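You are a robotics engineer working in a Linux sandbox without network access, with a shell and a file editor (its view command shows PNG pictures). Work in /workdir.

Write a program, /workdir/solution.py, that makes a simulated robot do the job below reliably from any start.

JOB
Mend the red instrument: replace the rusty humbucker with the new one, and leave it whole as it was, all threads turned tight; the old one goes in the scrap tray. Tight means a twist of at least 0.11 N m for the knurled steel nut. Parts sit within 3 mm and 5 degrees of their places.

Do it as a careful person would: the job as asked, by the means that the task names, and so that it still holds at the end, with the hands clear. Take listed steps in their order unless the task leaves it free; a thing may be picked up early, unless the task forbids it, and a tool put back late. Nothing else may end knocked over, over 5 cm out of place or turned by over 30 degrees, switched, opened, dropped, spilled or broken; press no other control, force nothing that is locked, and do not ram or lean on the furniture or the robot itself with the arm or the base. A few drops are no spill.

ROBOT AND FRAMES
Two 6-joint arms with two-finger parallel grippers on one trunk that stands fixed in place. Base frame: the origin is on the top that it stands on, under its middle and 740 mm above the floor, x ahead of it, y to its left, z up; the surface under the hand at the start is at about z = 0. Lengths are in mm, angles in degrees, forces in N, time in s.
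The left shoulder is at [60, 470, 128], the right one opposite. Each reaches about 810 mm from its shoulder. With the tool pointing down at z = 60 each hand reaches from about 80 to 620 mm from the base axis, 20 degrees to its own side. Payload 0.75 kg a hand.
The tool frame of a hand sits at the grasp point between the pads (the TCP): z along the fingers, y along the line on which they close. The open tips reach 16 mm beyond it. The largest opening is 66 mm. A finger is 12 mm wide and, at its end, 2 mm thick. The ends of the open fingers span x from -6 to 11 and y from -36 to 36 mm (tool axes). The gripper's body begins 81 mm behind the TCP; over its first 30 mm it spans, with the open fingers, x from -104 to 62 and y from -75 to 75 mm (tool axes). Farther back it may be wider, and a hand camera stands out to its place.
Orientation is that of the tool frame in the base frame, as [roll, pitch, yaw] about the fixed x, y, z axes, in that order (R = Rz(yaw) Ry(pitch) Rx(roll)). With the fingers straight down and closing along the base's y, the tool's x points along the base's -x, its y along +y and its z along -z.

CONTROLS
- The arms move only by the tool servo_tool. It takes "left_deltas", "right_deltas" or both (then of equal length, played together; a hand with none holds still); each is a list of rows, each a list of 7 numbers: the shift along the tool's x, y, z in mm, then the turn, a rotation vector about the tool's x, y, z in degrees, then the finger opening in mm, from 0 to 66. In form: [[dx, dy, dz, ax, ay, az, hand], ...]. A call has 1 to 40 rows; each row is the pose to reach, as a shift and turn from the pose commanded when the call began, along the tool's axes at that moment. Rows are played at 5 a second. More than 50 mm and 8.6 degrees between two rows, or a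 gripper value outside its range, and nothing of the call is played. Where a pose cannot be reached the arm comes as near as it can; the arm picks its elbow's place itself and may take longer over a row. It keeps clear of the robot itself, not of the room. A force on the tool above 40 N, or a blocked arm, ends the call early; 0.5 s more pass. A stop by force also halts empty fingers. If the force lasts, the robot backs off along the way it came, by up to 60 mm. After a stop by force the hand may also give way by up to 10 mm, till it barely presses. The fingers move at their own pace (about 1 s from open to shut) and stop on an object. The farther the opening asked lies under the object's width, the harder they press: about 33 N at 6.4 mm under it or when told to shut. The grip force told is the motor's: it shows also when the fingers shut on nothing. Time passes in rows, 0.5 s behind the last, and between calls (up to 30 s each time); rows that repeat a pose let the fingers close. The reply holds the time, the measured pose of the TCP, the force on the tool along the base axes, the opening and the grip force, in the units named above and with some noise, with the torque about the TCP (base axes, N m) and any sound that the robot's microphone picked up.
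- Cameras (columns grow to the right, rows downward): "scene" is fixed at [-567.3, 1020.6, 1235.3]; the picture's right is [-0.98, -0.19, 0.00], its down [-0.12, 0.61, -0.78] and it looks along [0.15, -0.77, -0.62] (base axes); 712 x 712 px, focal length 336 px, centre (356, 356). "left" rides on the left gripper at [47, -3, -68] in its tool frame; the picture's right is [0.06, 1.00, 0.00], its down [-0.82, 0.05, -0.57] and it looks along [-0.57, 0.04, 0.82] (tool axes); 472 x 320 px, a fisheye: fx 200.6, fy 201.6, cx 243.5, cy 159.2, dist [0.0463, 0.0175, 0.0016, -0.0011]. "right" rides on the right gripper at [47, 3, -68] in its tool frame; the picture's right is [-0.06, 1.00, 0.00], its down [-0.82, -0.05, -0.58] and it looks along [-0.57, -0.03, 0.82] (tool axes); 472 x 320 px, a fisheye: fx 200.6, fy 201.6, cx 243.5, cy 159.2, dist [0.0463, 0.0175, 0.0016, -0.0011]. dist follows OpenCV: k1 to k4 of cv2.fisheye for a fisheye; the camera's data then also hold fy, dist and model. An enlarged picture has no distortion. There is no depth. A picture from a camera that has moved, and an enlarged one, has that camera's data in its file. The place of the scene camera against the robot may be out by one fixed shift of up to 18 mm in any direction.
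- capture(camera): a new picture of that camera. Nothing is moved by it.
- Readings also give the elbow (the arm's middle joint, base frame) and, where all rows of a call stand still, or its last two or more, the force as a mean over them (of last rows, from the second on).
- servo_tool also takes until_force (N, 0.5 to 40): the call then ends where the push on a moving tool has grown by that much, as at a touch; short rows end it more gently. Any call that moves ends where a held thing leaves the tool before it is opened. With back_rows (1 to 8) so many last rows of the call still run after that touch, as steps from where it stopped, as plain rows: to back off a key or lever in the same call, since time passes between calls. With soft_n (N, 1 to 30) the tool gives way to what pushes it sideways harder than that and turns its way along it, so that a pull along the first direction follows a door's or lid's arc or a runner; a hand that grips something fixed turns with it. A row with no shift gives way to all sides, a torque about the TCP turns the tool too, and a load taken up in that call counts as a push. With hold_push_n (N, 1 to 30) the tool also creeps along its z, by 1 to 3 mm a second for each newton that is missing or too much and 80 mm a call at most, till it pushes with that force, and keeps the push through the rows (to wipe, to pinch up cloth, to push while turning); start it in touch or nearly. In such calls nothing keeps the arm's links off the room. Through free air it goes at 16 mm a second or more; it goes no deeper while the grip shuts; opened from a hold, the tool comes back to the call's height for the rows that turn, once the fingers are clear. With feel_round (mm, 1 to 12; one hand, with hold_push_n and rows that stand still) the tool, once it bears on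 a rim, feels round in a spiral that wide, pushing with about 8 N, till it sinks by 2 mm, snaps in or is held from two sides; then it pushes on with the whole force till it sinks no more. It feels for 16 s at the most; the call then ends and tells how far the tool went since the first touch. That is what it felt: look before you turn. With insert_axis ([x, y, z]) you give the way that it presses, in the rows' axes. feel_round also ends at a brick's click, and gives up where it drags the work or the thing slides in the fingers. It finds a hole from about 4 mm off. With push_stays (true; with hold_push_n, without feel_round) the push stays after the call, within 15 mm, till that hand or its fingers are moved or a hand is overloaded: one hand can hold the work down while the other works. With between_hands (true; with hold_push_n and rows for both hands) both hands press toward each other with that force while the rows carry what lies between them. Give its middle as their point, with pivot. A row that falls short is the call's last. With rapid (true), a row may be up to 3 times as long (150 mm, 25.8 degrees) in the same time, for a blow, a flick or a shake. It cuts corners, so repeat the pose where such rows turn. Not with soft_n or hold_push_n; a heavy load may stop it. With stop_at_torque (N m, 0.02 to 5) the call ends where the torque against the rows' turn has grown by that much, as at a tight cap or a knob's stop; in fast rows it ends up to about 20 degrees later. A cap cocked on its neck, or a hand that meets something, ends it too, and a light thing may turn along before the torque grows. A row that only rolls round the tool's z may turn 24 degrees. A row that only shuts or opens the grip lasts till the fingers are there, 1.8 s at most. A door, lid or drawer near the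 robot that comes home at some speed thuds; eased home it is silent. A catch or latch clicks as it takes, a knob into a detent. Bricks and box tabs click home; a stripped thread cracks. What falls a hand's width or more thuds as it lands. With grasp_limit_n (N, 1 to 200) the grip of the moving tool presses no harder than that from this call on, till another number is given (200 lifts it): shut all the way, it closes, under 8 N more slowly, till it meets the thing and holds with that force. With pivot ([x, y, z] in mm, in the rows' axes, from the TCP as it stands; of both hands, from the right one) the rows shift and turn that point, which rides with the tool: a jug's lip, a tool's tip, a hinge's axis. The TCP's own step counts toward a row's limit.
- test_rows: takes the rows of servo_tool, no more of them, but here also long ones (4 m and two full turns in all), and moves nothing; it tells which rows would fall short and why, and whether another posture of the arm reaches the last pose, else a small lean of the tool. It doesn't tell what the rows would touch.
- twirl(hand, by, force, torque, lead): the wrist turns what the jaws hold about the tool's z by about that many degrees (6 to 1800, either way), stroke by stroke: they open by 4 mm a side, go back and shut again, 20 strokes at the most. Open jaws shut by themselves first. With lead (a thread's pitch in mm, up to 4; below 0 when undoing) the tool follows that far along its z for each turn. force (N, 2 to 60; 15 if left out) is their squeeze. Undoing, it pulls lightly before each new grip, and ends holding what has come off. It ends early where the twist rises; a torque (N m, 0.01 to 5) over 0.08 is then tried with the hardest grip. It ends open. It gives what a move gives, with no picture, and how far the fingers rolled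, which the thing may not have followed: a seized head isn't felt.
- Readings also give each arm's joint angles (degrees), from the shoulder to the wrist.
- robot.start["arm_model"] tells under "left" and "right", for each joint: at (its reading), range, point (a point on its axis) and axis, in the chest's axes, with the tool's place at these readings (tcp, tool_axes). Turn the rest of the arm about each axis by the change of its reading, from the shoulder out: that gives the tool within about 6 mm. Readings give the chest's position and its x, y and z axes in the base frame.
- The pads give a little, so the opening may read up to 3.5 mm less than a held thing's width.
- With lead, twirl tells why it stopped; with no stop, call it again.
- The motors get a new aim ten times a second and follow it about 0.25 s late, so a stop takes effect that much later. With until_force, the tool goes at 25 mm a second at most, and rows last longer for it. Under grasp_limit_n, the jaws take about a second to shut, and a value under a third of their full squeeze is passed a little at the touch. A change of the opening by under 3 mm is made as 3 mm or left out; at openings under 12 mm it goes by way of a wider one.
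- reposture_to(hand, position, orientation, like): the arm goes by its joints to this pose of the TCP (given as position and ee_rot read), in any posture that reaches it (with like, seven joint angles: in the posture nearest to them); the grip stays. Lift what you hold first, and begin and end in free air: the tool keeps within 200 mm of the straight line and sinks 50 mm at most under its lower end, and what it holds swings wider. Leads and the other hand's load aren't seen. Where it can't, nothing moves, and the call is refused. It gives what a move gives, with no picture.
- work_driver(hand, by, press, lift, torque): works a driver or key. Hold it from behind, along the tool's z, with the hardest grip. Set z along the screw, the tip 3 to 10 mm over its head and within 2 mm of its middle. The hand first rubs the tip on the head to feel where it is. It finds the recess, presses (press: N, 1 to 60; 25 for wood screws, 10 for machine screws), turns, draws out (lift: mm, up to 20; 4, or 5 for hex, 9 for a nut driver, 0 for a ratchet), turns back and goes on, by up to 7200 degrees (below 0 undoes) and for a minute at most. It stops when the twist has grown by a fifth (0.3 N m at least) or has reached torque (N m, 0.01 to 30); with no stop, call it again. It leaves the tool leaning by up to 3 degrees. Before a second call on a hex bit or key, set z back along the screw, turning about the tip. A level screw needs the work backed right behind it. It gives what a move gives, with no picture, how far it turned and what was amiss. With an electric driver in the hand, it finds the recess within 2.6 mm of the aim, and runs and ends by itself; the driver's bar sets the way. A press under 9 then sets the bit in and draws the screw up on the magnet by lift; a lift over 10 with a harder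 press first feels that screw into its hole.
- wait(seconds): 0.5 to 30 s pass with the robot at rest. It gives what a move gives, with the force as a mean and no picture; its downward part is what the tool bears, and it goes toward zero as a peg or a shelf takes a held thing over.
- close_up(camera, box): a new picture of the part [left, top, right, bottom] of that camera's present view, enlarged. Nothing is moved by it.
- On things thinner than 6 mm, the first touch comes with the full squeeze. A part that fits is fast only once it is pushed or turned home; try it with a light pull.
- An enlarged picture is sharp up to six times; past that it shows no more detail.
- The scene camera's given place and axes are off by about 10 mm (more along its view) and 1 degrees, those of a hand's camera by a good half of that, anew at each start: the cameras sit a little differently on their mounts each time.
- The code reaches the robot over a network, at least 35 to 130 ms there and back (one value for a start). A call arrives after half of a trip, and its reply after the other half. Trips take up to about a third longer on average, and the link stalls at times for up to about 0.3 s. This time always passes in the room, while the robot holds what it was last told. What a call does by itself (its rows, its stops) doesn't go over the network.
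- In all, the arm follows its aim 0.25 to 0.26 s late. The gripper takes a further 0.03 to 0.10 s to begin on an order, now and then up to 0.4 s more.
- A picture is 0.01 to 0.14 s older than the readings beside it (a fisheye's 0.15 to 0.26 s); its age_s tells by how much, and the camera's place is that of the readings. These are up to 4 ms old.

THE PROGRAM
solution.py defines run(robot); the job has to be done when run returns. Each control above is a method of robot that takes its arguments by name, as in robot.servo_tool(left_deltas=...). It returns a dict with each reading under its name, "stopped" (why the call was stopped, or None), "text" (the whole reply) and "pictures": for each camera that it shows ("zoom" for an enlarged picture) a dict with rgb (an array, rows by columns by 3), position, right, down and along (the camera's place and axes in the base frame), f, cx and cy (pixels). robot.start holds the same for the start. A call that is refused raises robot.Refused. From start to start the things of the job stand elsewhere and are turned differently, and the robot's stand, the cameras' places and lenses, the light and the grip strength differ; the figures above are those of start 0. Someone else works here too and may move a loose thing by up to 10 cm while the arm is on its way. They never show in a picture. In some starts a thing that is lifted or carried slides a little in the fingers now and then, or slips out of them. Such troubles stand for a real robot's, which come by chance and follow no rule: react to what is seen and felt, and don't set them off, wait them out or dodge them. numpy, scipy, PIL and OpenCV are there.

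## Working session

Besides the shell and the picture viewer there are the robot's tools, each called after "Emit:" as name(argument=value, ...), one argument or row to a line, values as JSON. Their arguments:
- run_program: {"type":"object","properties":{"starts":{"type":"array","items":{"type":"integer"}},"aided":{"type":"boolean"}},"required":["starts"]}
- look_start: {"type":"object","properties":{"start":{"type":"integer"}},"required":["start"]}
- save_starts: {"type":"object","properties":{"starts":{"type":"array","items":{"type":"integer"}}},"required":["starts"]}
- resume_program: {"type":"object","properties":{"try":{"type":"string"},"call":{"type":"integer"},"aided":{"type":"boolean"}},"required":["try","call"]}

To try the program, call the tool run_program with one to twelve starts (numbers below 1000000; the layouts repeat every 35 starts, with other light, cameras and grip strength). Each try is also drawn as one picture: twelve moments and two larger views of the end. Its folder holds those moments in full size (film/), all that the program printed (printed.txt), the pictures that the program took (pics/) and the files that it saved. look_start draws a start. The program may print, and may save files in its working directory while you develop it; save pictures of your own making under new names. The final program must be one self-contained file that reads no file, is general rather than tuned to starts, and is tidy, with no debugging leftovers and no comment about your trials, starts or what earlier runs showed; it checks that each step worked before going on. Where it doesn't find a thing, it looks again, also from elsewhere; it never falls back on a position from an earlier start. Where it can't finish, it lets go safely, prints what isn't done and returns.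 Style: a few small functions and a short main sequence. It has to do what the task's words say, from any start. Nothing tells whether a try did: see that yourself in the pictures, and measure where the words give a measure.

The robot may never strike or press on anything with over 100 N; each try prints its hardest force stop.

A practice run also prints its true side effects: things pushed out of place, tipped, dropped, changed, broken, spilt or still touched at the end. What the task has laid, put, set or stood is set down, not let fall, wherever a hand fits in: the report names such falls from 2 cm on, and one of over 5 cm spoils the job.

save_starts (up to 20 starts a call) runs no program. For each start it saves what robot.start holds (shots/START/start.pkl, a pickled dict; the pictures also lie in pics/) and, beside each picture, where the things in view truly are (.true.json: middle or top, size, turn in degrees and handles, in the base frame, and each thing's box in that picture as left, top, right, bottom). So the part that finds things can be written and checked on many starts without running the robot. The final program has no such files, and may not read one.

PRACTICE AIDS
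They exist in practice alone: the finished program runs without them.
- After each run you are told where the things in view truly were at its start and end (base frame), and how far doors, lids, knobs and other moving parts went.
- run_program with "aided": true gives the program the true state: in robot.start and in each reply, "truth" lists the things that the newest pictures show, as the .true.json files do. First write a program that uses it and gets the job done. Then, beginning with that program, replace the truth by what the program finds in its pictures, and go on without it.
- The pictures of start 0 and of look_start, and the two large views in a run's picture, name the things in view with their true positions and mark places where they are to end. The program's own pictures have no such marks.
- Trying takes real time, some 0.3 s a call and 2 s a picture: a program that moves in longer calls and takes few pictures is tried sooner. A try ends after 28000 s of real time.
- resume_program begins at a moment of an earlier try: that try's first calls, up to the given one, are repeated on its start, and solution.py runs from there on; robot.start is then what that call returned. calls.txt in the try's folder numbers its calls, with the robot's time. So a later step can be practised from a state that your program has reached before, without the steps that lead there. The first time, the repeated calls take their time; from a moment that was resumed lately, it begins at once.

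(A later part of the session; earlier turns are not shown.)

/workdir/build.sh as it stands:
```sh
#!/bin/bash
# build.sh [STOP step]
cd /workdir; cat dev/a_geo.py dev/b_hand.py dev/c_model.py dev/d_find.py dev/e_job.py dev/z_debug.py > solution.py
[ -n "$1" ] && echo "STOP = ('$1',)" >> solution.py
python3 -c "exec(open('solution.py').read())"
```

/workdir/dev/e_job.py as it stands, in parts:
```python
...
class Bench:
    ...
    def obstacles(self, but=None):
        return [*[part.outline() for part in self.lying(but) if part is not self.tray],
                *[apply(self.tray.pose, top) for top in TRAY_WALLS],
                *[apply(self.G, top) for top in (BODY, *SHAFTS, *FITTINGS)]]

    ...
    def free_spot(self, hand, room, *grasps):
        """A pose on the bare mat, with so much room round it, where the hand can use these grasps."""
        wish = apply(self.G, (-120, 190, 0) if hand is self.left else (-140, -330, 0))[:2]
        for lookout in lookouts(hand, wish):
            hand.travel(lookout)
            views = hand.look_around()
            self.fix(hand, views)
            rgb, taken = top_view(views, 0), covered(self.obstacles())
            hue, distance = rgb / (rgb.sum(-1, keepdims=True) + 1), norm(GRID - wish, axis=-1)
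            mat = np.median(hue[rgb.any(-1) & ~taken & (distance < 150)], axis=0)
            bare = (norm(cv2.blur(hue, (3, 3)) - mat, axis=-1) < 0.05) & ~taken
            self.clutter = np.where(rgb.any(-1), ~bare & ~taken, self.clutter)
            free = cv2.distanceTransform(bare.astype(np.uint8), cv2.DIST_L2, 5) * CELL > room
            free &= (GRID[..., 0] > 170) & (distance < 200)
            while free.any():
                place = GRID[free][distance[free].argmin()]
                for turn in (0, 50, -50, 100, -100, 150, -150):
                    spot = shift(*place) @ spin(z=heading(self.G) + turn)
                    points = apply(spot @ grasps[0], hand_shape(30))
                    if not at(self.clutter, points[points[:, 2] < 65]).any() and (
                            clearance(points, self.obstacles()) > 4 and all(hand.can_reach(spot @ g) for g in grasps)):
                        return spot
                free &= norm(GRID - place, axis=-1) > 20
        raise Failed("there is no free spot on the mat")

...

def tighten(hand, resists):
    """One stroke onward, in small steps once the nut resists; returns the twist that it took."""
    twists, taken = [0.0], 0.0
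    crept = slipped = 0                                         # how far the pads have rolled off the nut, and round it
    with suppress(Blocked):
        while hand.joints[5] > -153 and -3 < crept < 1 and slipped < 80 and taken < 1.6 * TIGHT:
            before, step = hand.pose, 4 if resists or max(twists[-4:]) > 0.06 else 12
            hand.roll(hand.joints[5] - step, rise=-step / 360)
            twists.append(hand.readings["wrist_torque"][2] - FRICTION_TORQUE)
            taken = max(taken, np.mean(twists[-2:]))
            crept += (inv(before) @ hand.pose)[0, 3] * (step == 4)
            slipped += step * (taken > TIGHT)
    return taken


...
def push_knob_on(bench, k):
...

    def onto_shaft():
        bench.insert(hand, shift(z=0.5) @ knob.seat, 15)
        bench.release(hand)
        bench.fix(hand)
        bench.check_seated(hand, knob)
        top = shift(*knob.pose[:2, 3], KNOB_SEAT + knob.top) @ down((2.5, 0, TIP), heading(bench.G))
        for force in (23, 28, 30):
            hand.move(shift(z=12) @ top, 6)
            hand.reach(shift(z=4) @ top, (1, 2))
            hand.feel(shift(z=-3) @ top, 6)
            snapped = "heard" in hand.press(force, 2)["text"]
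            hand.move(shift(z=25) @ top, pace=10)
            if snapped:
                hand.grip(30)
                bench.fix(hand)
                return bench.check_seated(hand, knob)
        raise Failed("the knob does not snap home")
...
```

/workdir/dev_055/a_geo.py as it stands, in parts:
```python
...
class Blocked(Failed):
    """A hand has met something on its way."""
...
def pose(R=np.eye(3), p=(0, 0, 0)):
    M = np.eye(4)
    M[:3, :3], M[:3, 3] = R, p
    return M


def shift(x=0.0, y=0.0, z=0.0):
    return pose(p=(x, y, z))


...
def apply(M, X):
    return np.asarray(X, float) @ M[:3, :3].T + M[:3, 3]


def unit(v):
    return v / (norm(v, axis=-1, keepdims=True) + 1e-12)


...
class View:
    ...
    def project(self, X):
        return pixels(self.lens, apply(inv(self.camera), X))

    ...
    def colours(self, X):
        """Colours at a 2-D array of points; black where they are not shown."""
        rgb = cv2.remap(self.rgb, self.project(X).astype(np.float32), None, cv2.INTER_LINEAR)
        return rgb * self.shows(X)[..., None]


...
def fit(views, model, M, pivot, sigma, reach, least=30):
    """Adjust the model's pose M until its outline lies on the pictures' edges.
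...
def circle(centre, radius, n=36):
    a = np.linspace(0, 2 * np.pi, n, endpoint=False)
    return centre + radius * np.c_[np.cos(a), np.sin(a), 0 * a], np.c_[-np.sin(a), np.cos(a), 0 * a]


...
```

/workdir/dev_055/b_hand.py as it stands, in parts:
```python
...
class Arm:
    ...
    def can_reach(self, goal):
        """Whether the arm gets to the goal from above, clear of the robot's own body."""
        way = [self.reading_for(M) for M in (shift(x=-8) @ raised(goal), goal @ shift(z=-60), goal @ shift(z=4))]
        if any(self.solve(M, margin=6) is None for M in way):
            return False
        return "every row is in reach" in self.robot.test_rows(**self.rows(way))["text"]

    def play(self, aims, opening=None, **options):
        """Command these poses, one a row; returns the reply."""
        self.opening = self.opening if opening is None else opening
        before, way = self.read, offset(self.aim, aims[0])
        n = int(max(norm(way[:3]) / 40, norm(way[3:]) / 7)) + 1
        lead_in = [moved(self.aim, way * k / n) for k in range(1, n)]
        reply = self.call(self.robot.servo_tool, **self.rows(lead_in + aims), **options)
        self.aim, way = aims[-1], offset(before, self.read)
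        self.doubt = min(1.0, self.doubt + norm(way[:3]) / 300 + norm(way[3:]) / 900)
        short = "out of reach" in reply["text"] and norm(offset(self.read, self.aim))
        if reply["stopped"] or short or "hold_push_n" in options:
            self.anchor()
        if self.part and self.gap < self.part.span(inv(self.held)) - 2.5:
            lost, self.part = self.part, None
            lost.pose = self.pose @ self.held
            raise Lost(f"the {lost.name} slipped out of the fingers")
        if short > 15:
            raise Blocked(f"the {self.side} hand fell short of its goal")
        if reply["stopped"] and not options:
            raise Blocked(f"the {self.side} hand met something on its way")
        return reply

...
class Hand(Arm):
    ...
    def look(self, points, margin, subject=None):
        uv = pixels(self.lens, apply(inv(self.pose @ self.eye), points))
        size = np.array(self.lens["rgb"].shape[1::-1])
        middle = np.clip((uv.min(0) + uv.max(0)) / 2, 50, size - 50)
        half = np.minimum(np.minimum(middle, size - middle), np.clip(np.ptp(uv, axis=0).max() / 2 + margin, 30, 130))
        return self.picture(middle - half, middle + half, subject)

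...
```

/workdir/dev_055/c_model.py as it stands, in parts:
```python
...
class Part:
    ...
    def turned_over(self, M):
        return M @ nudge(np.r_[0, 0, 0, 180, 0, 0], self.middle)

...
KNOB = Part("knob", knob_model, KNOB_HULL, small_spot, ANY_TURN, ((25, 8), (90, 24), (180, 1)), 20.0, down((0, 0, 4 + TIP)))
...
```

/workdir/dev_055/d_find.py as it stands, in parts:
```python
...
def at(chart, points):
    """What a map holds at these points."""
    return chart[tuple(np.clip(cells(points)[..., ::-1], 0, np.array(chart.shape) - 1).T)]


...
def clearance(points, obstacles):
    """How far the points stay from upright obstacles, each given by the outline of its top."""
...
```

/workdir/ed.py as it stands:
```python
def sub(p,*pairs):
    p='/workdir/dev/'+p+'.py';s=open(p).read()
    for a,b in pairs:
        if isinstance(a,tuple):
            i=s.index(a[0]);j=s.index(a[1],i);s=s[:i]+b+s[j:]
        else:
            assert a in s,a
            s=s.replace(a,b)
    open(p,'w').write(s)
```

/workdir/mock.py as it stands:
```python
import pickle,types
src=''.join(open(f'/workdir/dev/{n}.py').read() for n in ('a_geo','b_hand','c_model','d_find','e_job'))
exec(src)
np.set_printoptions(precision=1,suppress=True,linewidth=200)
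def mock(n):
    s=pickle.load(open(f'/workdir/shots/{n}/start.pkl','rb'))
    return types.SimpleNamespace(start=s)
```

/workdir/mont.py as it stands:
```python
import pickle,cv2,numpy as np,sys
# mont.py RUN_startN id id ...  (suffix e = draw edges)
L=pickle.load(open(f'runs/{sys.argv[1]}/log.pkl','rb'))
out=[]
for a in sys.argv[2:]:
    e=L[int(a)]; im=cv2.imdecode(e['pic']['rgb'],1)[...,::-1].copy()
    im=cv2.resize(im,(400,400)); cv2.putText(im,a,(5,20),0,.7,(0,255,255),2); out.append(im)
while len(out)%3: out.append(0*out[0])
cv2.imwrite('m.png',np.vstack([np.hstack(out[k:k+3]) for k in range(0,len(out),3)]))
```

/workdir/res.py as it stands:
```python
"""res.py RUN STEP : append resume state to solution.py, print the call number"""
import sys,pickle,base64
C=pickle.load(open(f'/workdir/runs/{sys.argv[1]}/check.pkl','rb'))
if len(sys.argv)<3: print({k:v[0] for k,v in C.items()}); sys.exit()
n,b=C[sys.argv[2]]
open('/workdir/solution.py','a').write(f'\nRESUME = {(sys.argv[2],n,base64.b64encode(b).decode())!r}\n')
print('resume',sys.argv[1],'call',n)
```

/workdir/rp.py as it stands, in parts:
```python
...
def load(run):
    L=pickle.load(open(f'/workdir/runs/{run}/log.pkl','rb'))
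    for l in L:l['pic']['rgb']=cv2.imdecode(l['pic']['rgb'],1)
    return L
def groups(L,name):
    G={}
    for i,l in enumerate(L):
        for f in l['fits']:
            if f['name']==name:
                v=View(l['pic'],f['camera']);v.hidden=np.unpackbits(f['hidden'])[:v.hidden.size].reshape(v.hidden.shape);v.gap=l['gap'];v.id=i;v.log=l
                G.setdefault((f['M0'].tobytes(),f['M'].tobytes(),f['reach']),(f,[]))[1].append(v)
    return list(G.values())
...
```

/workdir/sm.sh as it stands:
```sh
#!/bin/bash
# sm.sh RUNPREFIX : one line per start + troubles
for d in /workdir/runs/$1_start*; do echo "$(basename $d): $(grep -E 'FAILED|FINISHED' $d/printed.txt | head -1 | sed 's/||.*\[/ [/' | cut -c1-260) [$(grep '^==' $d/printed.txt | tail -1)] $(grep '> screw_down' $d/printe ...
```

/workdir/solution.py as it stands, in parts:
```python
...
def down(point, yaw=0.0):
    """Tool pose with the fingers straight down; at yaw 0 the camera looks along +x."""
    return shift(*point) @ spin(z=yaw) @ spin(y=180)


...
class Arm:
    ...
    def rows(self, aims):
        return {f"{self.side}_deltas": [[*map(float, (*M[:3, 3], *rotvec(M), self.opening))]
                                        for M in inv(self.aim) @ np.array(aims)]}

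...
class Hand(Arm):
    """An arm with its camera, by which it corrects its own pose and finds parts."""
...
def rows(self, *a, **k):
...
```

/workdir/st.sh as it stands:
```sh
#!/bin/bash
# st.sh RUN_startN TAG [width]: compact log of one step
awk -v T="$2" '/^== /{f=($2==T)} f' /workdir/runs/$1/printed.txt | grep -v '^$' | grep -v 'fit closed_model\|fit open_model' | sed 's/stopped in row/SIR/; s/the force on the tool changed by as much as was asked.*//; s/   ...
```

```bash
cd /workdir && cat > q26.py <<'E'
import sys,glob
src=open('rp.py').read().split("if __name__")[0]; exec(src)
def sharp(v,M,r=3.45):
    """median sharpness of the edge round the bore: step within 1.5px minus the steps beside it"""
    X,al=circle((0,0,0),r,36); X=apply(M,X); uv=v.project(X); c=v.project(M[:3,3][None])
    n=unit(uv-c); s=np.arange(-6,6.1,.5)
    line=(uv[:,None]+n[:,None]*s[:,None]).astype(np.float32)
    p=cv2.remap(v.rgb,line,None,cv2.INTER_LINEAR).mean(-1)
    g=abs(np.gradient(gaussian_filter1d(p,1.2,axis=1),axis=1))*2
    mid=g[:,9:16].max(1); out=np.maximum(g[:,:4].mean(1),g[:,-4:].mean(1))
    return np.mean(mid>2*out+1.5)
def bore(eye,view): return [(*circle((0,0,0),3.45,36),any_tone)]
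U,D=[],[]
for run in sys.argv[1:]:
    L=load(run)
    for f,vs in groups(L,'knob_model'):
        if f['share']<0.6 or f['M'][2,2]<0.9 or f['sigma'][0]>2.5 or vs[0].gap>22: continue
        v=vs[0]; M=f['M']
        T=shift(z=-3)@KNOB.turned_over(M)
        m=KNOB.fit(v,T,(3,3,3,3,3,3),25)
        b=fit([v],bore,m.pose,m.pose[:3,3],(.3,)*6,2)
        (D if run=='057_start134' and v.id>215 else U).append((f['share'],f['ev'],m.share,m.evidence,m.evidence-f['ev'],b.share,sharp(v,b.pose)))
        if run=='057_start134' and len(D)>60: break
for A in (U,D):
    print(len(A)); print(np.percentile(A,[0,5,50,95,99,100],axis=0))
E
OMP_NUM_THREADS=1 python3 q26.py 057_start134 $(ls runs | grep '^05[457]' | grep -v 'start134\|start136')
```

```text
479
[[ 0.66  1.39  0.52  0.68 -2.21  0.25  0.  ]
 [ 0.84  3.06  0.66  2.11 -1.49  0.33  0.  ]
 [ 0.93  3.78  0.76  3.14 -0.63  0.5   0.06]
 [ 0.98  4.15  0.84  4.01  0.27  0.69  0.14]
 [ 1.    4.3   0.88  4.32  0.6   0.76  0.22]
 [ 1.    4.3   0.9   4.5   0.81  0.78  0.25]]
61
[[ 0.85  3.14  0.8   3.36 -0.53  0.86  0.11]
 [ 0.94  3.55  0.82  3.57 -0.36  0.94  0.75]
 [ 1.    4.06  0.97  5.04  1.03  1.    0.92]
 [ 1.    4.22  1.    5.42  1.39  1.    1.  ]
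 [ 1.    4.26  1.    5.42  1.58  1.    1.  ]
 [ 1.    4.26  1.    5.42  1.65  1.    1.  ]]
```

```bash
cd /workdir && ./build.sh && cat >> solution.py <<'E'
def run(robot):
    h = Hand(robot, 'right')
    for xy, yaw in (((211,-363),-50), ((211,-363),0), ((211,-363),50), ((240,-363),-50), ((180,-300),-50), ((211,-420),-50), ((211,-300),-50)):
        for z in (30, 20, 15, 10, 5, 0, -5):
            t = robot.test_rows(**h.rows([down((*xy, 136), yaw), down((*xy, z), yaw)]))['text']
            print(xy, yaw, z, t[:230].replace('\n',' '))
            if 'every row' not in t: break
E
```

```text
(no output)
```

Emit:
run_program(
  starts=[136],
)

```text
start 136: the program ran to its end; ended at 4 s after 41 calls; force stops 0; side effects: none; picture: runs/058_start136/film.png
truly, at the start (base frame, mm): new humbucker middle [137.0, -188.0, 14.0], turned 26.0 degrees; scratch plate middle [349.0, -33.0, 58.0], turned -90.0 degrees; knurled steel nut middle [266.0, -83.0, 56.0], turned -90.0 degrees; rusty humbucker middle [366.0, -63.0, 50.0], turned -90.0 degrees; scrap tray top [286.0, -438.0, 4.0], turned 53.0 degrees; bass neck middle [415.0, 516.0, 13.0], turned -90.0 degrees; scrap tray middle [286.0, -438.0, 15.0], turned 53.0 degrees; bass tuner middle [201.0, 505.0, 28.0], turned -94.0 degrees; bass tuner middle [204.0, 390.0, 28.0], turned -88.0 degrees; bass tuner middle [204.0, 620.0, 28.0], turned -87.0 degrees; leaflet middle [606.0, 707.0, 133.0], turned -90.0 degrees; bass tuner middle [202.0, 275.0, 28.0], turned -92.0 degrees; folded teal t-shirt middle [324.0, -698.0, 31.0], turned -89.0 degrees; folded teal t-shirt middle [327.0, -694.0, 10.0], turned -91.0 degrees; leaflet middle [608.0, -117.0, 133.0], turned -85.0 degrees
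truly, at the end (base frame, mm): new humbucker middle [137.0, -188.0, 14.0], turned 26.0 degrees; scratch plate middle [349.0, -33.0, 58.0], turned -90.0 degrees; knurled steel nut middle [266.0, -83.0, 56.0], turned -90.0 degrees; rusty humbucker middle [366.0, -63.0, 50.0], turned -90.0 degrees; scrap tray top [286.0, -438.0, 4.0], turned 53.0 degrees; bass neck middle [415.0, 516.0, 13.0], turned -90.0 degrees; scrap tray middle [286.0, -438.0, 15.0], turned 53.0 degrees; bass tuner middle [201.0, 505.0, 28.0], turned -94.0 degrees; bass tuner middle [204.0, 390.0, 28.0], turned -88.0 degrees; bass tuner middle [204.0, 620.0, 28.0], turned -87.0 degrees; leaflet middle [606.0, 707.0, 133.0], turned -90.0 degrees; bass tuner middle [202.0, 275.0, 28.0], turned -92.0 degrees; folded teal t-shirt middle [324.0, -698.0, 31.0], turned -89.0 degrees; folded teal t-shirt middle [327.0, -694.0, 10.0], turned -91.0 degrees; leaflet middle [608.0, -117.0, 133.0], turned -85.0 degrees
(211, -363) -50 30 every row is in reach
(211, -363) -50 20 every row is in reach
(211, -363) -50 15 every row is in reach
(211, -363) -50 10 every row is in reach
(211, -363) -50 5 right hand would fall short: row 2 (row 2: the arm would meet the robot's body; short by 7.0 mm and 0.0 degrees; no clear posture reaches the last pose from here; it does with the tool turned by [-10.0, 11.0, 0.0] degrees about th
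(211, -363) 0 30 every row is in reach
(211, -363) 0 20 every row is in reach
(211, -363) 0 15 every row is in reach
(211, -363) 0 10 every row is in reach
(211, -363) 0 5 every row is in reach
(211, -363) 0 0 every row is in reach
(211, -363) 0 -5 every row is in reach
(211, -363) 50 30 every row is in reach
(211, -363) 50 20 every row is in reach
(211, -363) 50 15 every row is in reach
(211, -363) 50 10 every row is in reach
(211, -363) 50 5 every row is in reach
(211, -363) 50 0 every row is in reach
(211, -363) 50 -5 every row is in reach
(240, -363) -50 30 every row is in reach
(240, -363) -50 20 every row is in reach
(240, -363) -50 15 every row is in reach
(240, -363) -50 10 every row is in reach
(240, -363) -50 5 every row is in reach
(240, -363) -50 0 every row is in reach
(240, -363) -50 -5 every row is in reach
(180, -300) -50 30 every row is in reach
(180, -300) -50 20 every row is in reach
(180, -300) -50 15 every row is in reach
(180, -300) -50 10 every row is in reach
(180, -300) -50 5 every row is in reach
(180, -300) -50 0 every row is in reach
(180, -300) -50 -5 every row is in reach
(211, -420) -50 30 right hand would fall short: row 2 (row 2: the arm would meet the robot's body; short by 41.0 mm and 0.0 degrees; no clear posture reaches the last pose from here; it does with the tool turned by [-19.0, 23.0, 0.0] degrees about t
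(211, -300) -50 30 every row is in reach
(211, -300) -50 20 every row is in reach
(211, -300) -50 15 every row is in reach
(211, -300) -50 10 every row is in reach
(211, -300) -50 5 every row is in reach
(211, -300) -50 0 every row is in reach
(211, -300) -50 -5 every row is in reach
```

```bash
cd /workdir && cat > q26.py <<'E'
import sys,glob,os
src=open('rp.py').read().split("if __name__")[0]; exec(src)
if not os.path.exists('rings.pkl'):
    U,D=[],[]
    for run in sys.argv[1:]:
        L=load(run)
        for f,vs in groups(L,'knob_model'):
            if f['share']<0.6 or f['M'][2,2]<0.9 or f['sigma'][0]>2.5 or vs[0].gap>22: continue
            v=vs[0]; M=f['M']
            m=KNOB.fit(v,shift(z=-3)@KNOB.turned_over(M),(3,3,3,3,3,3),25)
            rings=v.colours(np.array([apply(m.pose,circle(0,r)[0]) for r in np.arange(2,5,.05)]))
            (D if run=='057_start134' and v.id>215 else U).append(rings)
    pickle.dump((U,D),open('rings.pkl','wb'))
U,D=pickle.load(open('rings.pkl','rb'))
def sc(r,lo,hi,st,k,c):
    r=r[lo:hi:st].mean(-1); s=abs(r[k:]-r[:-k])
    return np.median(s.max(0)/(np.median(s,0)+c))
def sc2(r,lo,hi,st,k,c):
    r=r[lo:hi:st].mean(-1); s=abs(r[k:]-r[:-k])
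    return np.median(s.max(0)/(np.ptp(r,axis=0)+c))
def sc3(r,lo,hi,st,k,c):
    r=r[lo:hi:st].mean(-1); s=abs(r[k:]-r[:-k]).mean(1)
    return s.max()/np.median(s)
for fn in (sc,sc2,sc3):
  for a in ((12,48,1,4,1),(12,48,2,2,1),(12,48,2,2,3),(12,48,2,3,2),(16,44,2,2,2),(4,56,2,2,2),(4,56,2,1,2)):
    print(fn.__name__,a,np.percentile([fn(r,*a) for r in U],[50,99,100]),np.percentile([fn(r,*a) for r in D],[0,1,5,50]),len(D))
E
rm -f rings.pkl; OMP_NUM_THREADS=1 python3 q26.py 057_start134 $(ls runs | grep '^05[457]' | grep -v 'start134\|start136')
```

```text
sc (12, 48, 1, 4, 1) [1.68 2.18 2.21] [4.53 4.83 5.41 6.87] 466
sc (12, 48, 2, 2, 1) [1.63 2.08 2.14] [4.22 4.41 5.17 6.57] 466
sc (12, 48, 2, 2, 3) [1.1  1.44 1.48] [3.   3.24 3.64 4.75] 466
sc (12, 48, 2, 3, 2) [1.31 1.67 1.89] [2.81 3.42 3.76 4.59] 466
sc (16, 44, 2, 2, 2) [1.22 1.58 1.64] [2.92 3.08 3.38 4.24] 466
sc (4, 56, 2, 2, 2) [1.44 1.86 1.94] [4.56 4.97 5.41 7.31] 466
sc (4, 56, 2, 1, 2) [1.21 1.68 1.76] [3.51 3.86 4.13 5.28] 466
sc2 (12, 48, 1, 4, 1) [0.27 0.35 0.38] [0.6  0.66 0.68 0.71] 466
sc2 (12, 48, 2, 2, 1) [0.27 0.35 0.39] [0.59 0.65 0.67 0.7 ] 466
sc2 (12, 48, 2, 2, 3) [0.25 0.33 0.36] [0.57 0.61 0.63 0.66] 466
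sc2 (12, 48, 2, 3, 2) [0.34 0.42 0.46] [0.72 0.78 0.8  0.84] 466
sc2 (16, 44, 2, 2, 2) [0.3  0.39 0.43] [0.61 0.64 0.66 0.69] 466
sc2 (4, 56, 2, 2, 2) [0.21 0.28 0.31] [0.58 0.61 0.63 0.66] 466
sc2 (4, 56, 2, 1, 2) [0.12 0.17 0.18] [0.32 0.34 0.35 0.38] 466
sc3 (12, 48, 1, 4, 1) [1.43 1.96 2.15] [2.61 2.99 3.37 5.41] 466
sc3 (12, 48, 2, 2, 1) [1.42 1.96 2.24] [2.69 2.98 3.36 5.19] 466
sc3 (12, 48, 2, 2, 3) [1.42 1.96 2.24] [2.69 2.98 3.36 5.19] 466
sc3 (12, 48, 2, 3, 2) [1.37 1.92 2.02] [2.27 2.52 2.96 4.61] 466
sc3 (16, 44, 2, 2, 2) [1.3  1.93 2.03] [2.39 2.49 2.85 4.32] 466
sc3 (4, 56, 2, 2, 2) [1.65 2.26 2.68] [4.94 5.37 5.87 8.73] 466
sc3 (4, 56, 2, 1, 2) [1.67 2.29 2.66] [4.78 5.25 5.79 9.04] 466
```

```bash
cd /workdir && python3 - <<'E'
from ed import sub
sub('dev/e_job.py',
('''def tighten(hand, resists):''','''def notice_bore(hand):
    """A knob that is held upside down shows the sharp rim of its bore, where the dome has only blurred reflections."""
    knob, M = hand.part, shift(z=-3) @ hand.part.turned_over(hand.pose @ hand.held)
    view = hand.look(apply(M, knob.hull), 20, knob)
    M = knob.fit(view, M, (3,) * 6, 25).pose
    rings = view.colours(np.array([apply(M, circle(0, radius)[0]) for radius in np.arange(2.2, 4.8, 0.1)])).mean(-1)
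    steps = abs(rings[2:] - rings[:-2])
    if np.median(steps.max(0) / (np.median(steps, 0) + 2)) > 3:
        hand.held = inv(hand.pose) @ M
        raise Blocked("the knob is upside down")


def tighten(hand, resists):'''),
('''    def onto_shaft():
''','''    def onto_shaft():
        notice_bore(hand)
'''),
('''                    if not at(self.clutter, points[points[:, 2] < 65]).any() and (
                            clearance(points, self.obstacles()) > 4 and all(hand.can_reach(spot @ g) for g in grasps)):
                        return spot
''','''                    if at(self.clutter, points[points[:, 2] < 65]).any() or clearance(points, self.obstacles()) < 4:
                        continue
                    if all(hand.can_reach(shift(z=-15) @ spot @ grasp) for grasp in grasps):
                        return spot
'''))
sub('dev/b_hand.py',('''        if short > 15:
''','''        if short > 15 and not reply["stopped"]:
'''))
E
sed -i 's/^traced(None, .screw_down./traced(None, "notice_bore")\n&/' dev/z_debug.py; ./build.sh && python3 res.py 057_start134 knob1
```

```text
Traceback (most recent call last):
  File "<stdin>", line 2, in <module>
  File "/workdir/ed.py", line 2, in sub
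    p='/workdir/dev/'+p+'.py';s=open(p).read()
                                ~~~~^^^
FileNotFoundError: [Errno 2] No such file or directory: '/workdir/dev/dev/e_job.py.py'
Traceback (most recent call last):
  File "<string>", line 1, in <module>
    exec(open('solution.py').read())
    ~~~~^^^^^^^^^^^^^^^^^^^^^^^^^^^^
  File "<string>", line 1682, in <module>
  File "<string>", line 1670, in traced
KeyError: 'notice_bore'
```

```bash
cd /workdir && python3 - <<'E'
from ed import sub
sub('e_job',
('''def tighten(hand, resists):''','''def notice_bore(hand):
    """A knob that is held upside down shows the sharp rim of its bore, where the dome has only blurred reflections."""
    knob, M = hand.part, shift(z=-3) @ hand.part.turned_over(hand.pose @ hand.held)
    view = hand.look(apply(M, knob.hull), 20, knob)
    M = knob.fit(view, M, (3,) * 6, 25).pose
    rings = view.colours(np.array([apply(M, circle(0, radius)[0]) for radius in np.arange(2.2, 4.8, 0.1)])).mean(-1)
    steps = abs(rings[2:] - rings[:-2])
    if np.median(steps.max(0) / (np.median(steps, 0) + 2)) > 3:
        hand.held = inv(hand.pose) @ M
        raise Blocked("the knob is upside down")


def tighten(hand, resists):'''),
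('''    def onto_shaft():
''','''    def onto_shaft():
        notice_bore(hand)
'''),
('''                    if not at(self.clutter, points[points[:, 2] < 65]).any() and (
                            clearance(points, self.obstacles()) > 4 and all(hand.can_reach(spot @ g) for g in grasps)):
                        return spot
''','''                    if at(self.clutter, points[points[:, 2] < 65]).any() or clearance(points, self.obstacles()) < 4:
                        continue
                    if all(hand.can_reach(shift(z=-15) @ spot @ grasp) for grasp in grasps):
                        return spot
'''))
sub('b_hand',('''        if short > 15:
''','''        if short > 15 and not reply["stopped"]:
'''))
E
./build.sh && python3 res.py 057_start134 knob1
```

```text
resume 057_start134 call 1108
```

Emit:
resume_program(
  try="057_start134",
  call=1108,
)

```text
start 134: the program ran to its end; ended at 2461 s after 885 calls; force stops 0; side effects: none; picture: runs/059_start134/film.png
truly, at the start (base frame, mm): new humbucker middle [157.0, -212.0, 14.0], turned -102.0 degrees; scratch plate middle [349.0, 17.0, 58.0], turned -90.0 degrees; knurled steel nut middle [277.0, 65.0, 56.0], turned -90.0 degrees; knurled steel nut middle [270.0, 15.0, 56.0], turned -90.0 degrees; knurled steel nut middle [266.0, -33.0, 56.0], turned -90.0 degrees; dome knob middle [277.0, 65.0, 71.0], turned -90.0 degrees; dome knob middle [270.0, 15.0, 71.0], turned -90.0 degrees; rusty humbucker middle [366.0, -13.0, 50.0], turned -90.0 degrees; scrap tray top [371.0, -356.0, 4.0], turned -75.0 degrees; scrap tray middle [371.0, -356.0, 15.0], turned -75.0 degrees; bass tuner middle [202.0, 325.0, 28.0], turned -92.0 degrees; leaflet middle [611.0, -205.0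, 133.0], turned -86.0 degrees
truly, at the end (base frame, mm): new humbucker middle [366.0, -13.0, 50.0], turned -90.0 degrees; scratch plate middle [350.0, 16.0, 58.0], turned -90.0 degrees; knurled steel nut middle [277.0, 65.0, 56.0], turned -140.0 degrees; knurled steel nut middle [270.0, 15.0, 56.0], turned -99.0 degrees; knurled steel nut middle [266.0, -33.0, 56.0], turned -93.0 degrees; dome knob middle [277.0, 65.0, 71.0], turned -90.0 degrees; dome knob middle [270.0, 15.0, 71.0], turned -11.0 degrees; rusty humbucker middle [359.0, -363.0, 18.0], turned -165.0 degrees; scrap tray top [371.0, -356.0, 4.0], turned -75.0 degrees; scrap tray middle [371.0, -356.0, 15.0], turned -75.0 degrees; bass tuner middle [202.0, 325.0, 28.0], turned -92.0 degrees; bass tuner middle [204.0, 440.0, 28.0], turned -88.0 degrees; leaflet middle [611.0, -205.0, 133.0], turned -86.0 degrees; bass neck middle [415.0, 566.0, 13.0], turned -90.0 degrees; bass tuner middle [201.0, 555.0, 28.0], turned -94.0 degrees; folded teal t-shirt middle [324.0, -648.0, 31.0], turned -89.0 degrees
```

```bash
cd /workdir && ./sm.sh 059; ./st.sh 059_start134 knob1 150 | grep -v 'home_in\|feel\|travel\| rise\| move\|fix' | head -150
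```

```text
059_start134: FINISHED [== clear call 1990]  1 snaps 
 knob1  knob is not where it was
 knob1 found [122. 121.9 -0.1 0.6 0.4] mid [122. 122. 9.] true []
 knob1 found [ 97.6 142.5 12.6 59.5 88.4] mid [ 93. 135. 13.] true []
 knob1  knob does not lie as it was set down
 knob1 found [ 177.4 135. 10.8 -262.3 94.9] mid [176. 144. 10.] true []
 knob1  knob does not lie as it was set down
 knob1 found [192.2 213.4 17.2 -65.1 103. ] mid [198. 207. 15.] true []
 knob1  knob does not lie as it was set down
 knob1 found [175. 110.4 -1.9 52. 0.6] mid [175. 110. 7.] true []
 knob1  knob is upside down
 knob1 Beginning the step again: the left hand does not get hold of the knob
 knob1  left hand cannot reach [273. 22. 104.]
 knob1  knob does not lie as it was set down
 knob1 found [ 207.9 85.5 -1.4 -101.6 0.5] mid [208. 86. 7.] true []
 knob1  knob is upside down
 knob1  knob does not lie as it was set down
 knob1 found [187.7 254.9 -3.6 89.4 9.6] mid [187. 253. 5.] true []
 knob1  knob is not where it was
 knob1 found [191.4 249. 8.2 4.7 29.3] mid [191. 245. 16.] true []
 knob1  knob is upside down
 knob1 Beginning the step again: the left hand does not get hold of the knob
 knob1  left hand cannot reach [272. 22. 104.]
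 knob1  knob does not lie as it was set down
 knob1 found [ 292.4 192. 10.6 -137.6 177.3] mid [292. 192. 2.] true []
 knob1  knob does not lie as it was set down
 knob1 found [ 202.7 52.7 9. -263.2 100.8] mid [201. 61. 7.] true []
 knob1  knob lies out of the left hand's reach
 knob1 found [203. 52.2 7.5 -99.8 100.8] mid [201. 61. 6.] true []
 knob1  knob does not lie as it was set down
 knob1 found [185.5 230. 13.7 -47.3 176.4] mid [186. 229. 5.] true []
 knob1  knob does not lie as it was set down
 knob1 Beginning the step again: the left hand does not get hold of the knob
 knob1  knob is not where it was
 knob1 found [ 203.1 57.5 11.8 -261.3 87.7] mid [204. 49. 12.] true []
 knob1  left hand fell short of its goal
 knob1  knob does not lie as it was set down
 knob1 found [ 190.4 247.5 2. -258.1 1.1] mid [190. 248. 11.] true []
== knob1 call 1108
 > choose_grasp [200. 178.6 0.3 0.6 0.7] [ 0. 0. 0. 0. -0. 0.] 32.0
 fit knob_model #[0] share 0.99 ev 4.7 d [-13.24 -8.05 1.01] [ 0.2 -0.88 -0.52]
 fit knob_model #[1] share 0.04 ev -3.8 d [-0.2 -1.98 0.22] [-0.05 -0.31 -0.18]
Trying again: the knob is not where it was
  (best ev #[5]:4.7 #[6]:4.7)
 > search knob [122. 121.9 -0.1 0.6 0.4] mid [122. 122. 9.] true []
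 > choose_grasp [122. 121.9 -0.1 -29.4 0.4] [ 3.36 0. -0.44 0. 15. 0. ] 32.0
 > free_spot [248. 182. 0. 0.6 0. ]
 fit knob_model #[9] share 0.98 ev 4.1 d [-2.15 -3.2 2.83] [-0.62 -0.48 0.27]
 fit knob_model #[10] share 1.00 ev 4.3 d [0.07 0.91 0.28] [-0.52 0.23 -0.41]
 l grip at [122.4 118.3 22.7] j6 34.0 F [-1.3, 2.2, -0.6] Tz -0.03 gap 19.5 c1148 
 l take [122.4 118.3 52.7] miss [ 0.1 -0.3 1.6] [-0.1 -0. 0.1] gap 19.5 c1149 
 fit knob_model #[11] share 0.84 ev 2.9 d [-0.3 0.3 -0.46] [ 0.12 -0.09 -0.14]
 > see_held True [ -1.91 0.12 0.11 -0.2 -15.57 0.08]
Trying again: the knob slipped out of the fingers
 l grip at [122.9 119. 117.4] j6 37.5 F [-2.0, 2.2, -1.3] Tz 0.01 gap 10.9 c1153 
 l release [131.8 114.6 156.1] miss [ 0.5 -0.2 3.4] [-0.7 -0.1 0.2] gap 10.9 c1154 
 fit knob_model #[16] share 0.67 ev 2.9 d [-0.17 -0.04 -1.83] [ -5.34 -8.82 -12.63]
  (best ev #[15]:3.3)
 > search knob [ 97.6 142.5 12.6 59.5 88.4] mid [ 93. 135. 13.] true []
 > choose_grasp [ 97.6 142.5 12.6 61. 88.4] [ 13.95 0.42 -12.97 -0. 90. 0. ] 32.0
 > free_spot [ 176. 140. 0. -259.4 0. ]
 fit knob_model #[28] share 0.78 ev 4.3 d [-3.39 -1.07 0.44] [0.33 5.22 0.18]
 fit knob_model #[29] share 0.80 ev 4.5 d [ 0.38 -0.04 1.42] [-0.79 1.16 1.43]
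 l grip at [ 97.5 134.5 26.7] j6 117.9 F [0.5, -0.6, 3.3] Tz -0.05 gap 19.8 c1226 
 l take [ 97.5 134.5 56.7] miss [-0.1 -0.8 0.6] [-0.4 -0.2 0.1] gap 19.8 c1227 
 fit knob_model #[30] share 0.80 ev 4.1 d [-0.15 1.4 -1.34] [-0.01 -2.34 0.01]
 > see_held True [ -6.87 0.09 -5.36 1.31 -90.85 -2.03]
 l grip at [173.4 145.1 23.1] j6 61.6 F [-0.5, 1.4, -2.1] Tz -0.06 gap 30.1 c1242 
 l release [170.7 171.6 53. ] miss [ 0. 1.8 -2.7] [0.2 0.4 0.1] gap 30.1 c1243 
 fit knob_model #[31] share 0.44 ev -0.2 d [ 1.86 -2.19 4.81] [ 1.69 -1.59 -1.01]
Trying again: the knob does not lie as it was set down
  (best ev #[34]:3.8 #[35]:3.7)
 > search knob [ 177.4 135. 10.8 -262.3 94.9] mid [176. 144. 10.] true []
 > choose_grasp [177.4 135. 10.8 -82.3 94.9] [12.56 0. -9.64 -0. 75. 0. ] 32.0
 > free_spot [180. 236. 0. -49.4 0. ]
 fit knob_model #[38] share 0.79 ev 3.3 d [-0.26 -4.39 1.76] [ 4.48 2.19 -0.6 ]
 fit knob_model #[39] share 0.84 ev 3.7 d [-0.81 0.72 -0.36] [-0.14 -0.04 -0.88]
 l grip at [176. 141.3 23.6] j6 -39.2 F [-1.7, 2.7, 1.1] Tz 0.04 gap 19.6 c1273 
 l take [176. 141.3 53.6] miss [-0.1 -0.2 -0.7] [-0.1 -0.1 -0.2] gap 19.6 c1274 
 fit knob_model #[40] share 0.95 ev 3.8 d [-0.34 0.99 0.06] [-2.79 -1.18 0.6 ]
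 > see_held True [ -5.46 0.18 -6.45 -0.61 -78. 0.54]
 l grip at [189. 225.7 53.2] j6 4.1 F [-1.1, 0.2, 0.3] Tz -0.01 gap 30.8 c1283 
 l release [206.8 206.1 83.2] miss [0.8 1.2 3.2] [-0.1 -0.1 0.1] gap 30.8 c1284 
 fit knob_model #[41] share 0.02 ev -4.7 d [1.67 0.73 0.38] [ 0.62 -0.12 0.52]
Trying again: the knob does not lie as it was set down
  (best ev #[45]:3.9)
 > search knob [192.2 213.4 17.2 -65.1 103. ] mid [198. 207. 15.] true []
 > choose_grasp [ 192.2 213.4 17.2 -234. 103. ] [14.65 -1.43 -7.35 -0. 60. 0. ] 32.0
 > free_spot [172. 104. 0. 50.6 0. ]
 l roll at [248.8 182.2 198.5] j6 -161.3 F [-0.2, -0.6, -1.2] Tz -0.02 gap 65.7 c1314 
 fit knob_model #[58] share 0.86 ev 3.8 d [-1.94 4.09 -3.5 ] [-8.05 -7.06 2. ]
 fit knob_model #[59] share 0.77 ev 3.0 d [1.66 1.1 0.55] [-0.3 -0.1 -0.67]
 l grip at [197. 205.3 26.6] j6 -154.6 F [0.5, -0.5, 1.6] Tz 0.03 gap 19.2 c1335 
 l take [197. 205.3 56.6] miss [-0.2 0.1 0.8] [-0.2 -0.1 -0.2] gap 19.2 c1336 
 fit knob_model #[60] share 0.94 ev 3.9 d [-0.73 0.1 -0.37] [-1.01 -0. 0.57]
 > see_held True [ -3.87 0.28 -0.14 -1.03 -59.97 0.11]
 l roll at [195.8 205.3 133. ] j6 77.3 F [-0.3, -0.4, -1.9] Tz 0.02 gap 19.2 c1339 
 l grip at [180.7 113.7 25.2] j6 59.5 F [-1.2, 0.6, -0.7] Tz 0.18 gap 30.1 c1348 
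 l release [196.6 134.3 55.6] miss [-0.9 0.1 -0.9] [-0.1 -0.1 0.2] gap 30.1 c1349 
 fit knob_model #[61] share 0.48 ev 0.3 d [ 2.26 0.82 -5.06] [-2.6 0.15 -1.74]
Trying again: the knob does not lie as it was set down
  (best ev #[64]:4.5 #[65]:4.5)
 > search knob [175. 110.4 -1.9 52. 0.6] mid [175. 110. 7.] true []
 > choose_grasp [175. 110.4 -1.9 -8. 0.6] [-0. 0. 0. -0. -0. -0.] 32.0
 fit knob_model #[66] share 0.87 ev 3.9 d [ 0.13 6.61 -1.66] [2.82 2.25 0.11]
 fit knob_model #[67] share 0.93 ev 4.5 d [ 0.45 -2.02 0.77] [ 0.07 0.22 -0.02]
 l grip at [176.2 115.2 15.7] j6 58.2 F [-0.2, 0.1, -0.5] Tz 0.01 gap 19.9 c1364 
 l take [176.2 115.2 45.7] miss [ 0.5 -1. 0.9] [-0.1 -0.2 0.1] gap 19.9 c1365 
 fit knob_model #[68] share 0.93 ev 3.6 d [-0.18 -0.06 1.03] [-0.28 0.08 1.07]
 > see_held True [ 0.41 0.07 -2.53 0.3 0.25 -1.09]
 fit knob_model #[69] share 0.92 ev 4.6 d [-0.13 0.05 -0.49] [ 0.45 1.66 -0.24]
Trying again: the knob is upside down
Beginning the step again: the left hand does not get hold of the knob
 fit knob_model #[70] share 0.60 ev 1.2 d [ 1.53 -0.29 3.26] [-0.22 -0.74 0.02]
 > notice_bore 
Trying again: the left hand cannot reach [273. 22. 104.]
 > free_spot [208. 86. 0. -99.4 0. ]
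 l grip at [210.9 93.9 19.6] j6 71.5 F [-0.9, 0.9, 0.5] Tz 0.08 gap 30.6 c1393 
 l release [215.4 118.9 50.5] miss [ 0.1 -0.2 -0.3] [0. 0.1 0. ] gap 30.8 c1394 
 fit knob_model #[73] share 0.36 ev -1.0 d [-1.38 -5.41 0.35] [ 2.14 -1.19 1.42]
Trying again: the knob does not lie as it was set down
  (best ev #[76]:4.3 #[77]:4.4)
 > search knob [ 207.9 85.5 -1.4 -101.6 0.5] mid [208. 86. 7.] true []
 > choose_grasp [207.9 85.5 -1.4 -11.6 0.5] [ 0. 0. 0. 0. 0. -0.] 32.0
 fit knob_model #[78] share 0.89 ev 4.1 d [0.19 5.06 0.14] [ 1.88 2.77 -0.17]
 fit knob_model #[79] share 0.95 ev 4.7 d [ 0.44 -1.15 0.65] [ 0.05 0.24 -0.29]
 l grip at [208.9 88.4 18.1] j6 51.9 F [1.4, -2.2, 4.8] Tz 0.02 gap 19.8 c1409 
 l take [208.9 88.4 48.1] miss [ 0.4 -1.4 3.1] [-0.3 -0.3 0.1] gap 19.8 c1410 
 fit knob_model #[80] share 0.97 ev 3.9 d [ 0.48 -0.02 1.07] [-0.01 -0.03 0.19]
 > see_held True [-0.05 0.13 -2.15 -0.04 0.23 -0.26]
 fit knob_model #[81] share 0.99 ev 5.3 d [-0.25 0.08 -0.34] [ 0.02 1.73 -0.43]
Trying again: the knob is upside down
 > free_spot [ 190. 258. 0. -259.4 0. ]
 l grip at [191. 249. 20.1] j6 -23.8 F [-0.5, 1.4, 0.3] Tz -0.04 gap 30.4 c1433 
 l release [192.2 223.3 50.8] miss [0.1 0.7 1. ] [-0.3 -0.3 0.2] gap 30.4 c1434 
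 fit knob_model #[84] share 0.86 ev 4.4 d [-2.3 0.63 -3.36] [-9.74 -1.15 -0.57]
Trying again: the knob does not lie as it was set down
  (best ev #[87]:4.0 #[88]:3.8 #[89]:3.7)
 > search knob [187.7 254.9 -3.6 89.4 9.6] mid [187. 253. 5.] true []
 > choose_grasp [187.7 254.9 -3.6 -0.2 9.6] [0.2 0.7 4.29 0. 0. 0. ] 32.0
 > free_spot [248. 182. 0. 0.6 0. ]
 fit knob_model #[101] share 0.44 ev -0.1 d [3.17 1.88 6.98] [1.7 1.23 0. ]
  (best ev #[102]:1.5)
Trying again: the knob is not where it was
  (best ev #[105]:4.2 #[106]:3.7 #[108]:4.0)
  (best ev #[132]:4.7 #[133]:4.7)
 > search knob [191.4 249. 8.2 4.7 29.3] mid [191. 245. 16.] true []
 > choose_grasp [191.4 249. 8.2 -29.3 29.3] [-0.27 0.69 1.32 0. 0. 0. ] 32.0
 fit knob_model #[134] share 0.85 ev 3.7 d [-1.49 13.87 -4.61] [1.7 3.04 0.85]
 fit knob_model #[135] share 0.83 ev 3.5 d [ 0.83 -0.75 2.04] [ 0.46 -0.13 0.37]
 l grip at [189.5 250. 24.9] j6 43.8 F [-1.4, 1.8, 0.7] Tz 0.02 gap 19.6 c1521 
 l take [189.5 250. 54.9] miss [ 0. 0.6 -0.3] [-0.1 -0.1 -0.1] gap 19.6 c1522 
 fit knob_model #[136] share 0.94 ev 3.9 d [ 0.2 -1.3 1.73] [ 0.47 -0.18 -0.25]
 > see_held True [-0.37 0.17 0.65 -0.54 0.52 0.03]
 fit knob_model #[137] share 0.95 ev 5.0 d [-0.11 1.74 0.22] [1.14 1.18 0.71]
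Trying again: the knob is upside down
Beginning the step again: the left hand does not get hold of the knob
 fit knob_model #[138] share 0.95 ev 3.9 d [ 0.12 -1.85 5.83] [-1.14 -1.26 -0.67]
 > notice_bore 
Trying again: the left hand cannot reach [272. 22. 104.]
 > free_spot [288. 194. 0. 0.6 0. ]
 l grip at [280. 189.7 21.8] j6 -39.0 F [0.0, 0.0, 0.6] Tz 0.04 gap 30.3 c1551 
 l release [258.7 180.5 54.4] miss [-0.5 0.9 0.6] [-0.2 -0.1 -0.1] gap 30.3 c1552 
 fit knob_model #[141] share 0.61 ev 1.7 d [10. 4.15 -3.28] [-4.6 1.83 -2.92]
Trying again: the knob does not lie as it was set down
  (best ev #[144]:5.2 #[145]:5.1)
 > search knob [ 292.4 192. 10.6 -137.6 177.3] mid [292. 192. 2.] true []
 > choose_grasp [292.4 192. 10.6 12.4 177.3] [ 6.69 0.07 -28.71 0. 150. 0. ] 32.0
 > free_spot [ 204. 56. 0. -259.4 0. ]
 fit knob_model #[148] share 0.75 ev 3.5 d [5.1 4.95 2.98] [-0.16 -3.29 0.09]
 fit knob_model #[149] share 0.62 ev 2.1 d [-0.39 -0.8 2.36] [ 0.46 -0.1 -0.17]
 l grip at [290.8 195.3 24.6] j6 103.9 F [-0.4, 2.5, 0.5] Tz -0.12 gap 19.2 c1578 
 l take [290.8 195.3 54.6] miss [ 0.3 -0.3 0.4] [-0.3 0.1 -0.3] gap 19.2 c1579 
 fit knob_model #[150] share 0.65 ev 2.3 d [-0.76 -0. 0.13] [-0.38 -0.02 -0.31]
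 > see_held True [ -0.43 0.13 -10.06 0.27 -149.73 -0.51]
 l grip at [202.8 64.5 20. ] j6 88.6 F [-0.4, -0.5, 1.0] Tz -0.13 gap 30.1 c1594 
 l release [198.4 89.7 50.7] miss [0.1 0.8 0.1] [0.2 0.1 0.3] gap 30.1 c1595 
 fit knob_model #[151] share 0.49 ev 0.5 d [-2.05 3.09 -4.94] [-2.17 0.01 -1.15]
Trying again: the knob does not lie as it was set down
  (best ev #[154]:3.5 #[155]:4.3)
 > search knob [ 202.7 52.7 9. -263.2 100.8] mid [201. 61. 7.] true []
Trying again: the knob lies out of the left hand's reach
 fit knob_model #[159] share 0.64 ev 2.6 d [ 1.05 -1.73 -5.63] [ -6.59 -10.28 0.64]
  (best ev #[158]:3.2 #[160]:4.4 #[161]:2.9 #[165]:3.6)
 > search knob [203. 52.2 7.5 -99.8 100.8] mid [201. 61. 6.] true []
 > choose_grasp [203. 52.2 7.5 -80.4 100.8] [14.7 -0.15 -7.16 -0. 60. -0. ] 32.0
 > free_spot [180. 238. 0. -49.4 0. ]
 fit knob_model #[173] share 0.92 ev 4.5 d [ 1.18 -4.56 5.61] [ 6.88 1.1 -0.35]
```

```bash
cd /workdir && grep -n 'c127[3-9]\|c128[0-4]' runs/059_start134/printed.txt | cut -c1-250; grep -n -B6 'fell short' runs/059_start134/printed.txt | cut -c1-250; python3 - <<'E'
import pickle, numpy as np
M=pickle.load(open('runs/059_start134/moves.pkl','rb'))
np.set_printoptions(precision=1,suppress=True)
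for m in M:
    if abs(m['read'][0,3]-190)<8 and abs(m['read'][1,3]-225)<8 and m['read'][2,3]<60: print(m['by'], m['aim'][:3,3], m['read'][:3,3], m['read'][:3,2], m['read'][:3,0], m['F'], m['T'], m['text'][:300])
E
```

```text
126:  l grip at [176.  141.3  23.6] j6 -39.2 F [-1.7, 2.7, 1.1] Tz 0.04 gap 19.6 c1273 
127:  l take [176.  141.3  53.6] miss [-0.1 -0.2 -0.7] [-0.1 -0.1 -0.2] gap 19.6 c1274 
130:  l rise [175.7 141.4 135.3] miss [-0.3 -0.7 -0.2] [-0.1 -0.1  0.1] gap 19.6 c1276 
131:  l travel [186.7 228.2 131.7] miss [-0.2  0.2  1.6] [ 0.4  0.1 -0. ] gap 19.6 c1277 
132:  l travel [186.7 228.2  49.6] miss [-0.9  0.2 -6.2] [ 0.5  0.3 -0.2] gap 19.6 c1278 
133:  l feel [186.7 228.2  -0.4] miss [ -1.5   1.  -55.3] [ 0.8  0.4 -0.2] gap 19.6 c1280 stopped in row 4 (left hand): the force on the tool changed by as much as was asked; the commanded pose now lies on the row's line, as far along as th
134:  l feel [186.7 228.2  -0.4] miss [ -2.2   2.1 -53.8] [ 1.2  0.6 -0.1] gap 19.6 c1282 stopped in row 3 (left hand): the force on the tool changed by as much as was asked; the commanded pose now lies on the row's line, as far along as th
135:  l grip at [189.  225.7  53.2] j6 4.1 F [-1.1, 0.2, 0.3] Tz -0.01 gap 30.8 c1283 
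136:  l release [206.8 206.1  83.2] miss [0.8 1.2 3.2] [-0.1 -0.1  0.1] gap 30.8 c1284 
763-  l grip at [204.7  50.   23.6] j6 -125.5 F [-0.8, 1.1, 1.2] Tz 0.06 gap 19.8 c1789 
764-  l take [204.7  50.   53.6] miss [ 0.2 -1.1  1.8] [-0.2  0.1  0.1] gap 19.8 c1790 
765-   fit knob_model #[199] share 0.94 ev 4.9 d [-0.38  1.81  0.28] [-1.72 -1.57  0.68]
766- > see_held True [  8.28   0.   -12.81  -1.28 133.32  -1.21]
767-  l rise [204.2  51.6 130.6] miss [ 1.1 -0.5  1.4] [-0.1 -0.1  0.1] gap 19.6 c1792 
768-  l roll at [203.2  51.7 130.4] j6 163.8 F [0.0, 0.9, 0.4] Tz -0.07 gap 19.6 c1793 
769:Trying again: the left hand fell short of its goal
move [189.5 226.6  48.4] [190.  227.6  55.1] [-0.5  0.5 -0.7] [-0.4  0.6  0.7] [-3.3, 8.3, 21.5] [-2.43, -1.67, 0.31] 
move [192.  223.6  57. ] [190.6 226.8  54.2] [-0.5  0.5 -0.7] [-0.4  0.6  0.7] [-0.8, 0.4, -0.4] [-0.18, -0.11, 0.02] stopped in row 4 (left hand): the force on the tool changed by as much as was asked; the commanded pose now lies on the row's line, as far along as the tool got
move [192.5 222.7  55.9] [191.3 225.7  52.7] [-0.4  0.5 -0.7] [-0.4  0.6  0.7] [-0.7, 0.7, 0.9] [-0.26, -0.15, 0.01] stopped in row 3 (left hand): the force on the tool changed by as much as was asked; the commanded pose now lies on the row's line, as far along as the tool got
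grip [192.6 222.7  55.8] [191.4 225.3  52.6] [-0.4  0.5 -0.7] [-0.4  0.6  0.7] [-1.1, 0.2, 0.3] [0.15, 0.06, -0.01] 
move [194.7 217.9  56.6] [193.7 222.2  49.5] [-0.   0.7 -0.7] [0.2 0.7 0.7] [-0.9, 1.2, -2.9] [-0.17, -0.05, -0.05] 
move [192.7 226.2  50.1] [192.9 227.2  49.6] [-0.4  0.5 -0.7] [-0.5  0.6  0.7] [0.4, -1.1, 1.8] [0.15, 0.09, -0.09] 
move [196.  222.8  50.9] [193.6 226.1  46.3] [-0.4  0.5 -0.8] [-0.5  0.6  0.7] [1.1, -3.3, 0.6] [-0.24, -0.08, -0.01] stopped in row 4 (left hand): the force on the tool changed by as much as was asked; the commanded pose now lies on the row's line, as far along as the tool got
move [196.3 222.3  50.1] [193.9 225.5  45.5] [-0.4  0.5 -0.8] [-0.5  0.6  0.7] [-1.0, 0.1, -0.4] [-0.35, -0.17, 0.01] stopped in row 3 (left hand): the force on the tool changed by as much as was asked; the commanded pose now lies on the row's line, as far along as the tool got
move [197.2 221.1  49. ] [194.9 224.6  44.4] [-0.4  0.5 -0.8] [-0.5  0.6  0.6] [0.0, 0.4, 0.2] [-0.32, -0.29, -0.01] stopped in row 3 (left hand): the force on the tool changed by as much as was asked; the commanded pose now lies on the row's line, as far along as the tool got
grip [197.3 221.2  49. ] [195.  224.4  44.4] [-0.4  0.5 -0.8] [-0.5  0.6  0.6] [-1.1, 2.2, -0.1] [0.01, 0.01, 0.0] 
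move [191.9 222.3  38.7] [192.1 223.1  38. ] [-0.1  0.5 -0.9] [ 0.1 -0.9 -0.5] [1.3, -1.7, 2.3] [0.15, 0.03, 0.01] 
move [191.6 229.7  26.4] [190.7 230.6  24. ] [-0.1  0.5 -0.9] [ 0.1 -0.9 -0.5] [0.4, -3.3, 0.6] [0.15, 0.07, 0.03] 
grip [192.3 228.   27.4] [190.9 230.8  23.9] [-0.1  0.5 -0.9] [ 0.1 -0.9 -0.5] [-0.6, 1.1, 1.3] [0.04, 0.02, 0.04] 
move [193.5 225.6  63.3] [191.1 230.9  54.3] [-0.1  0.5 -0.9] [ 0.1 -0.9 -0.5] [0.1, -0.2, -3.3] [-0.11, -0.12, 0.0] 
```

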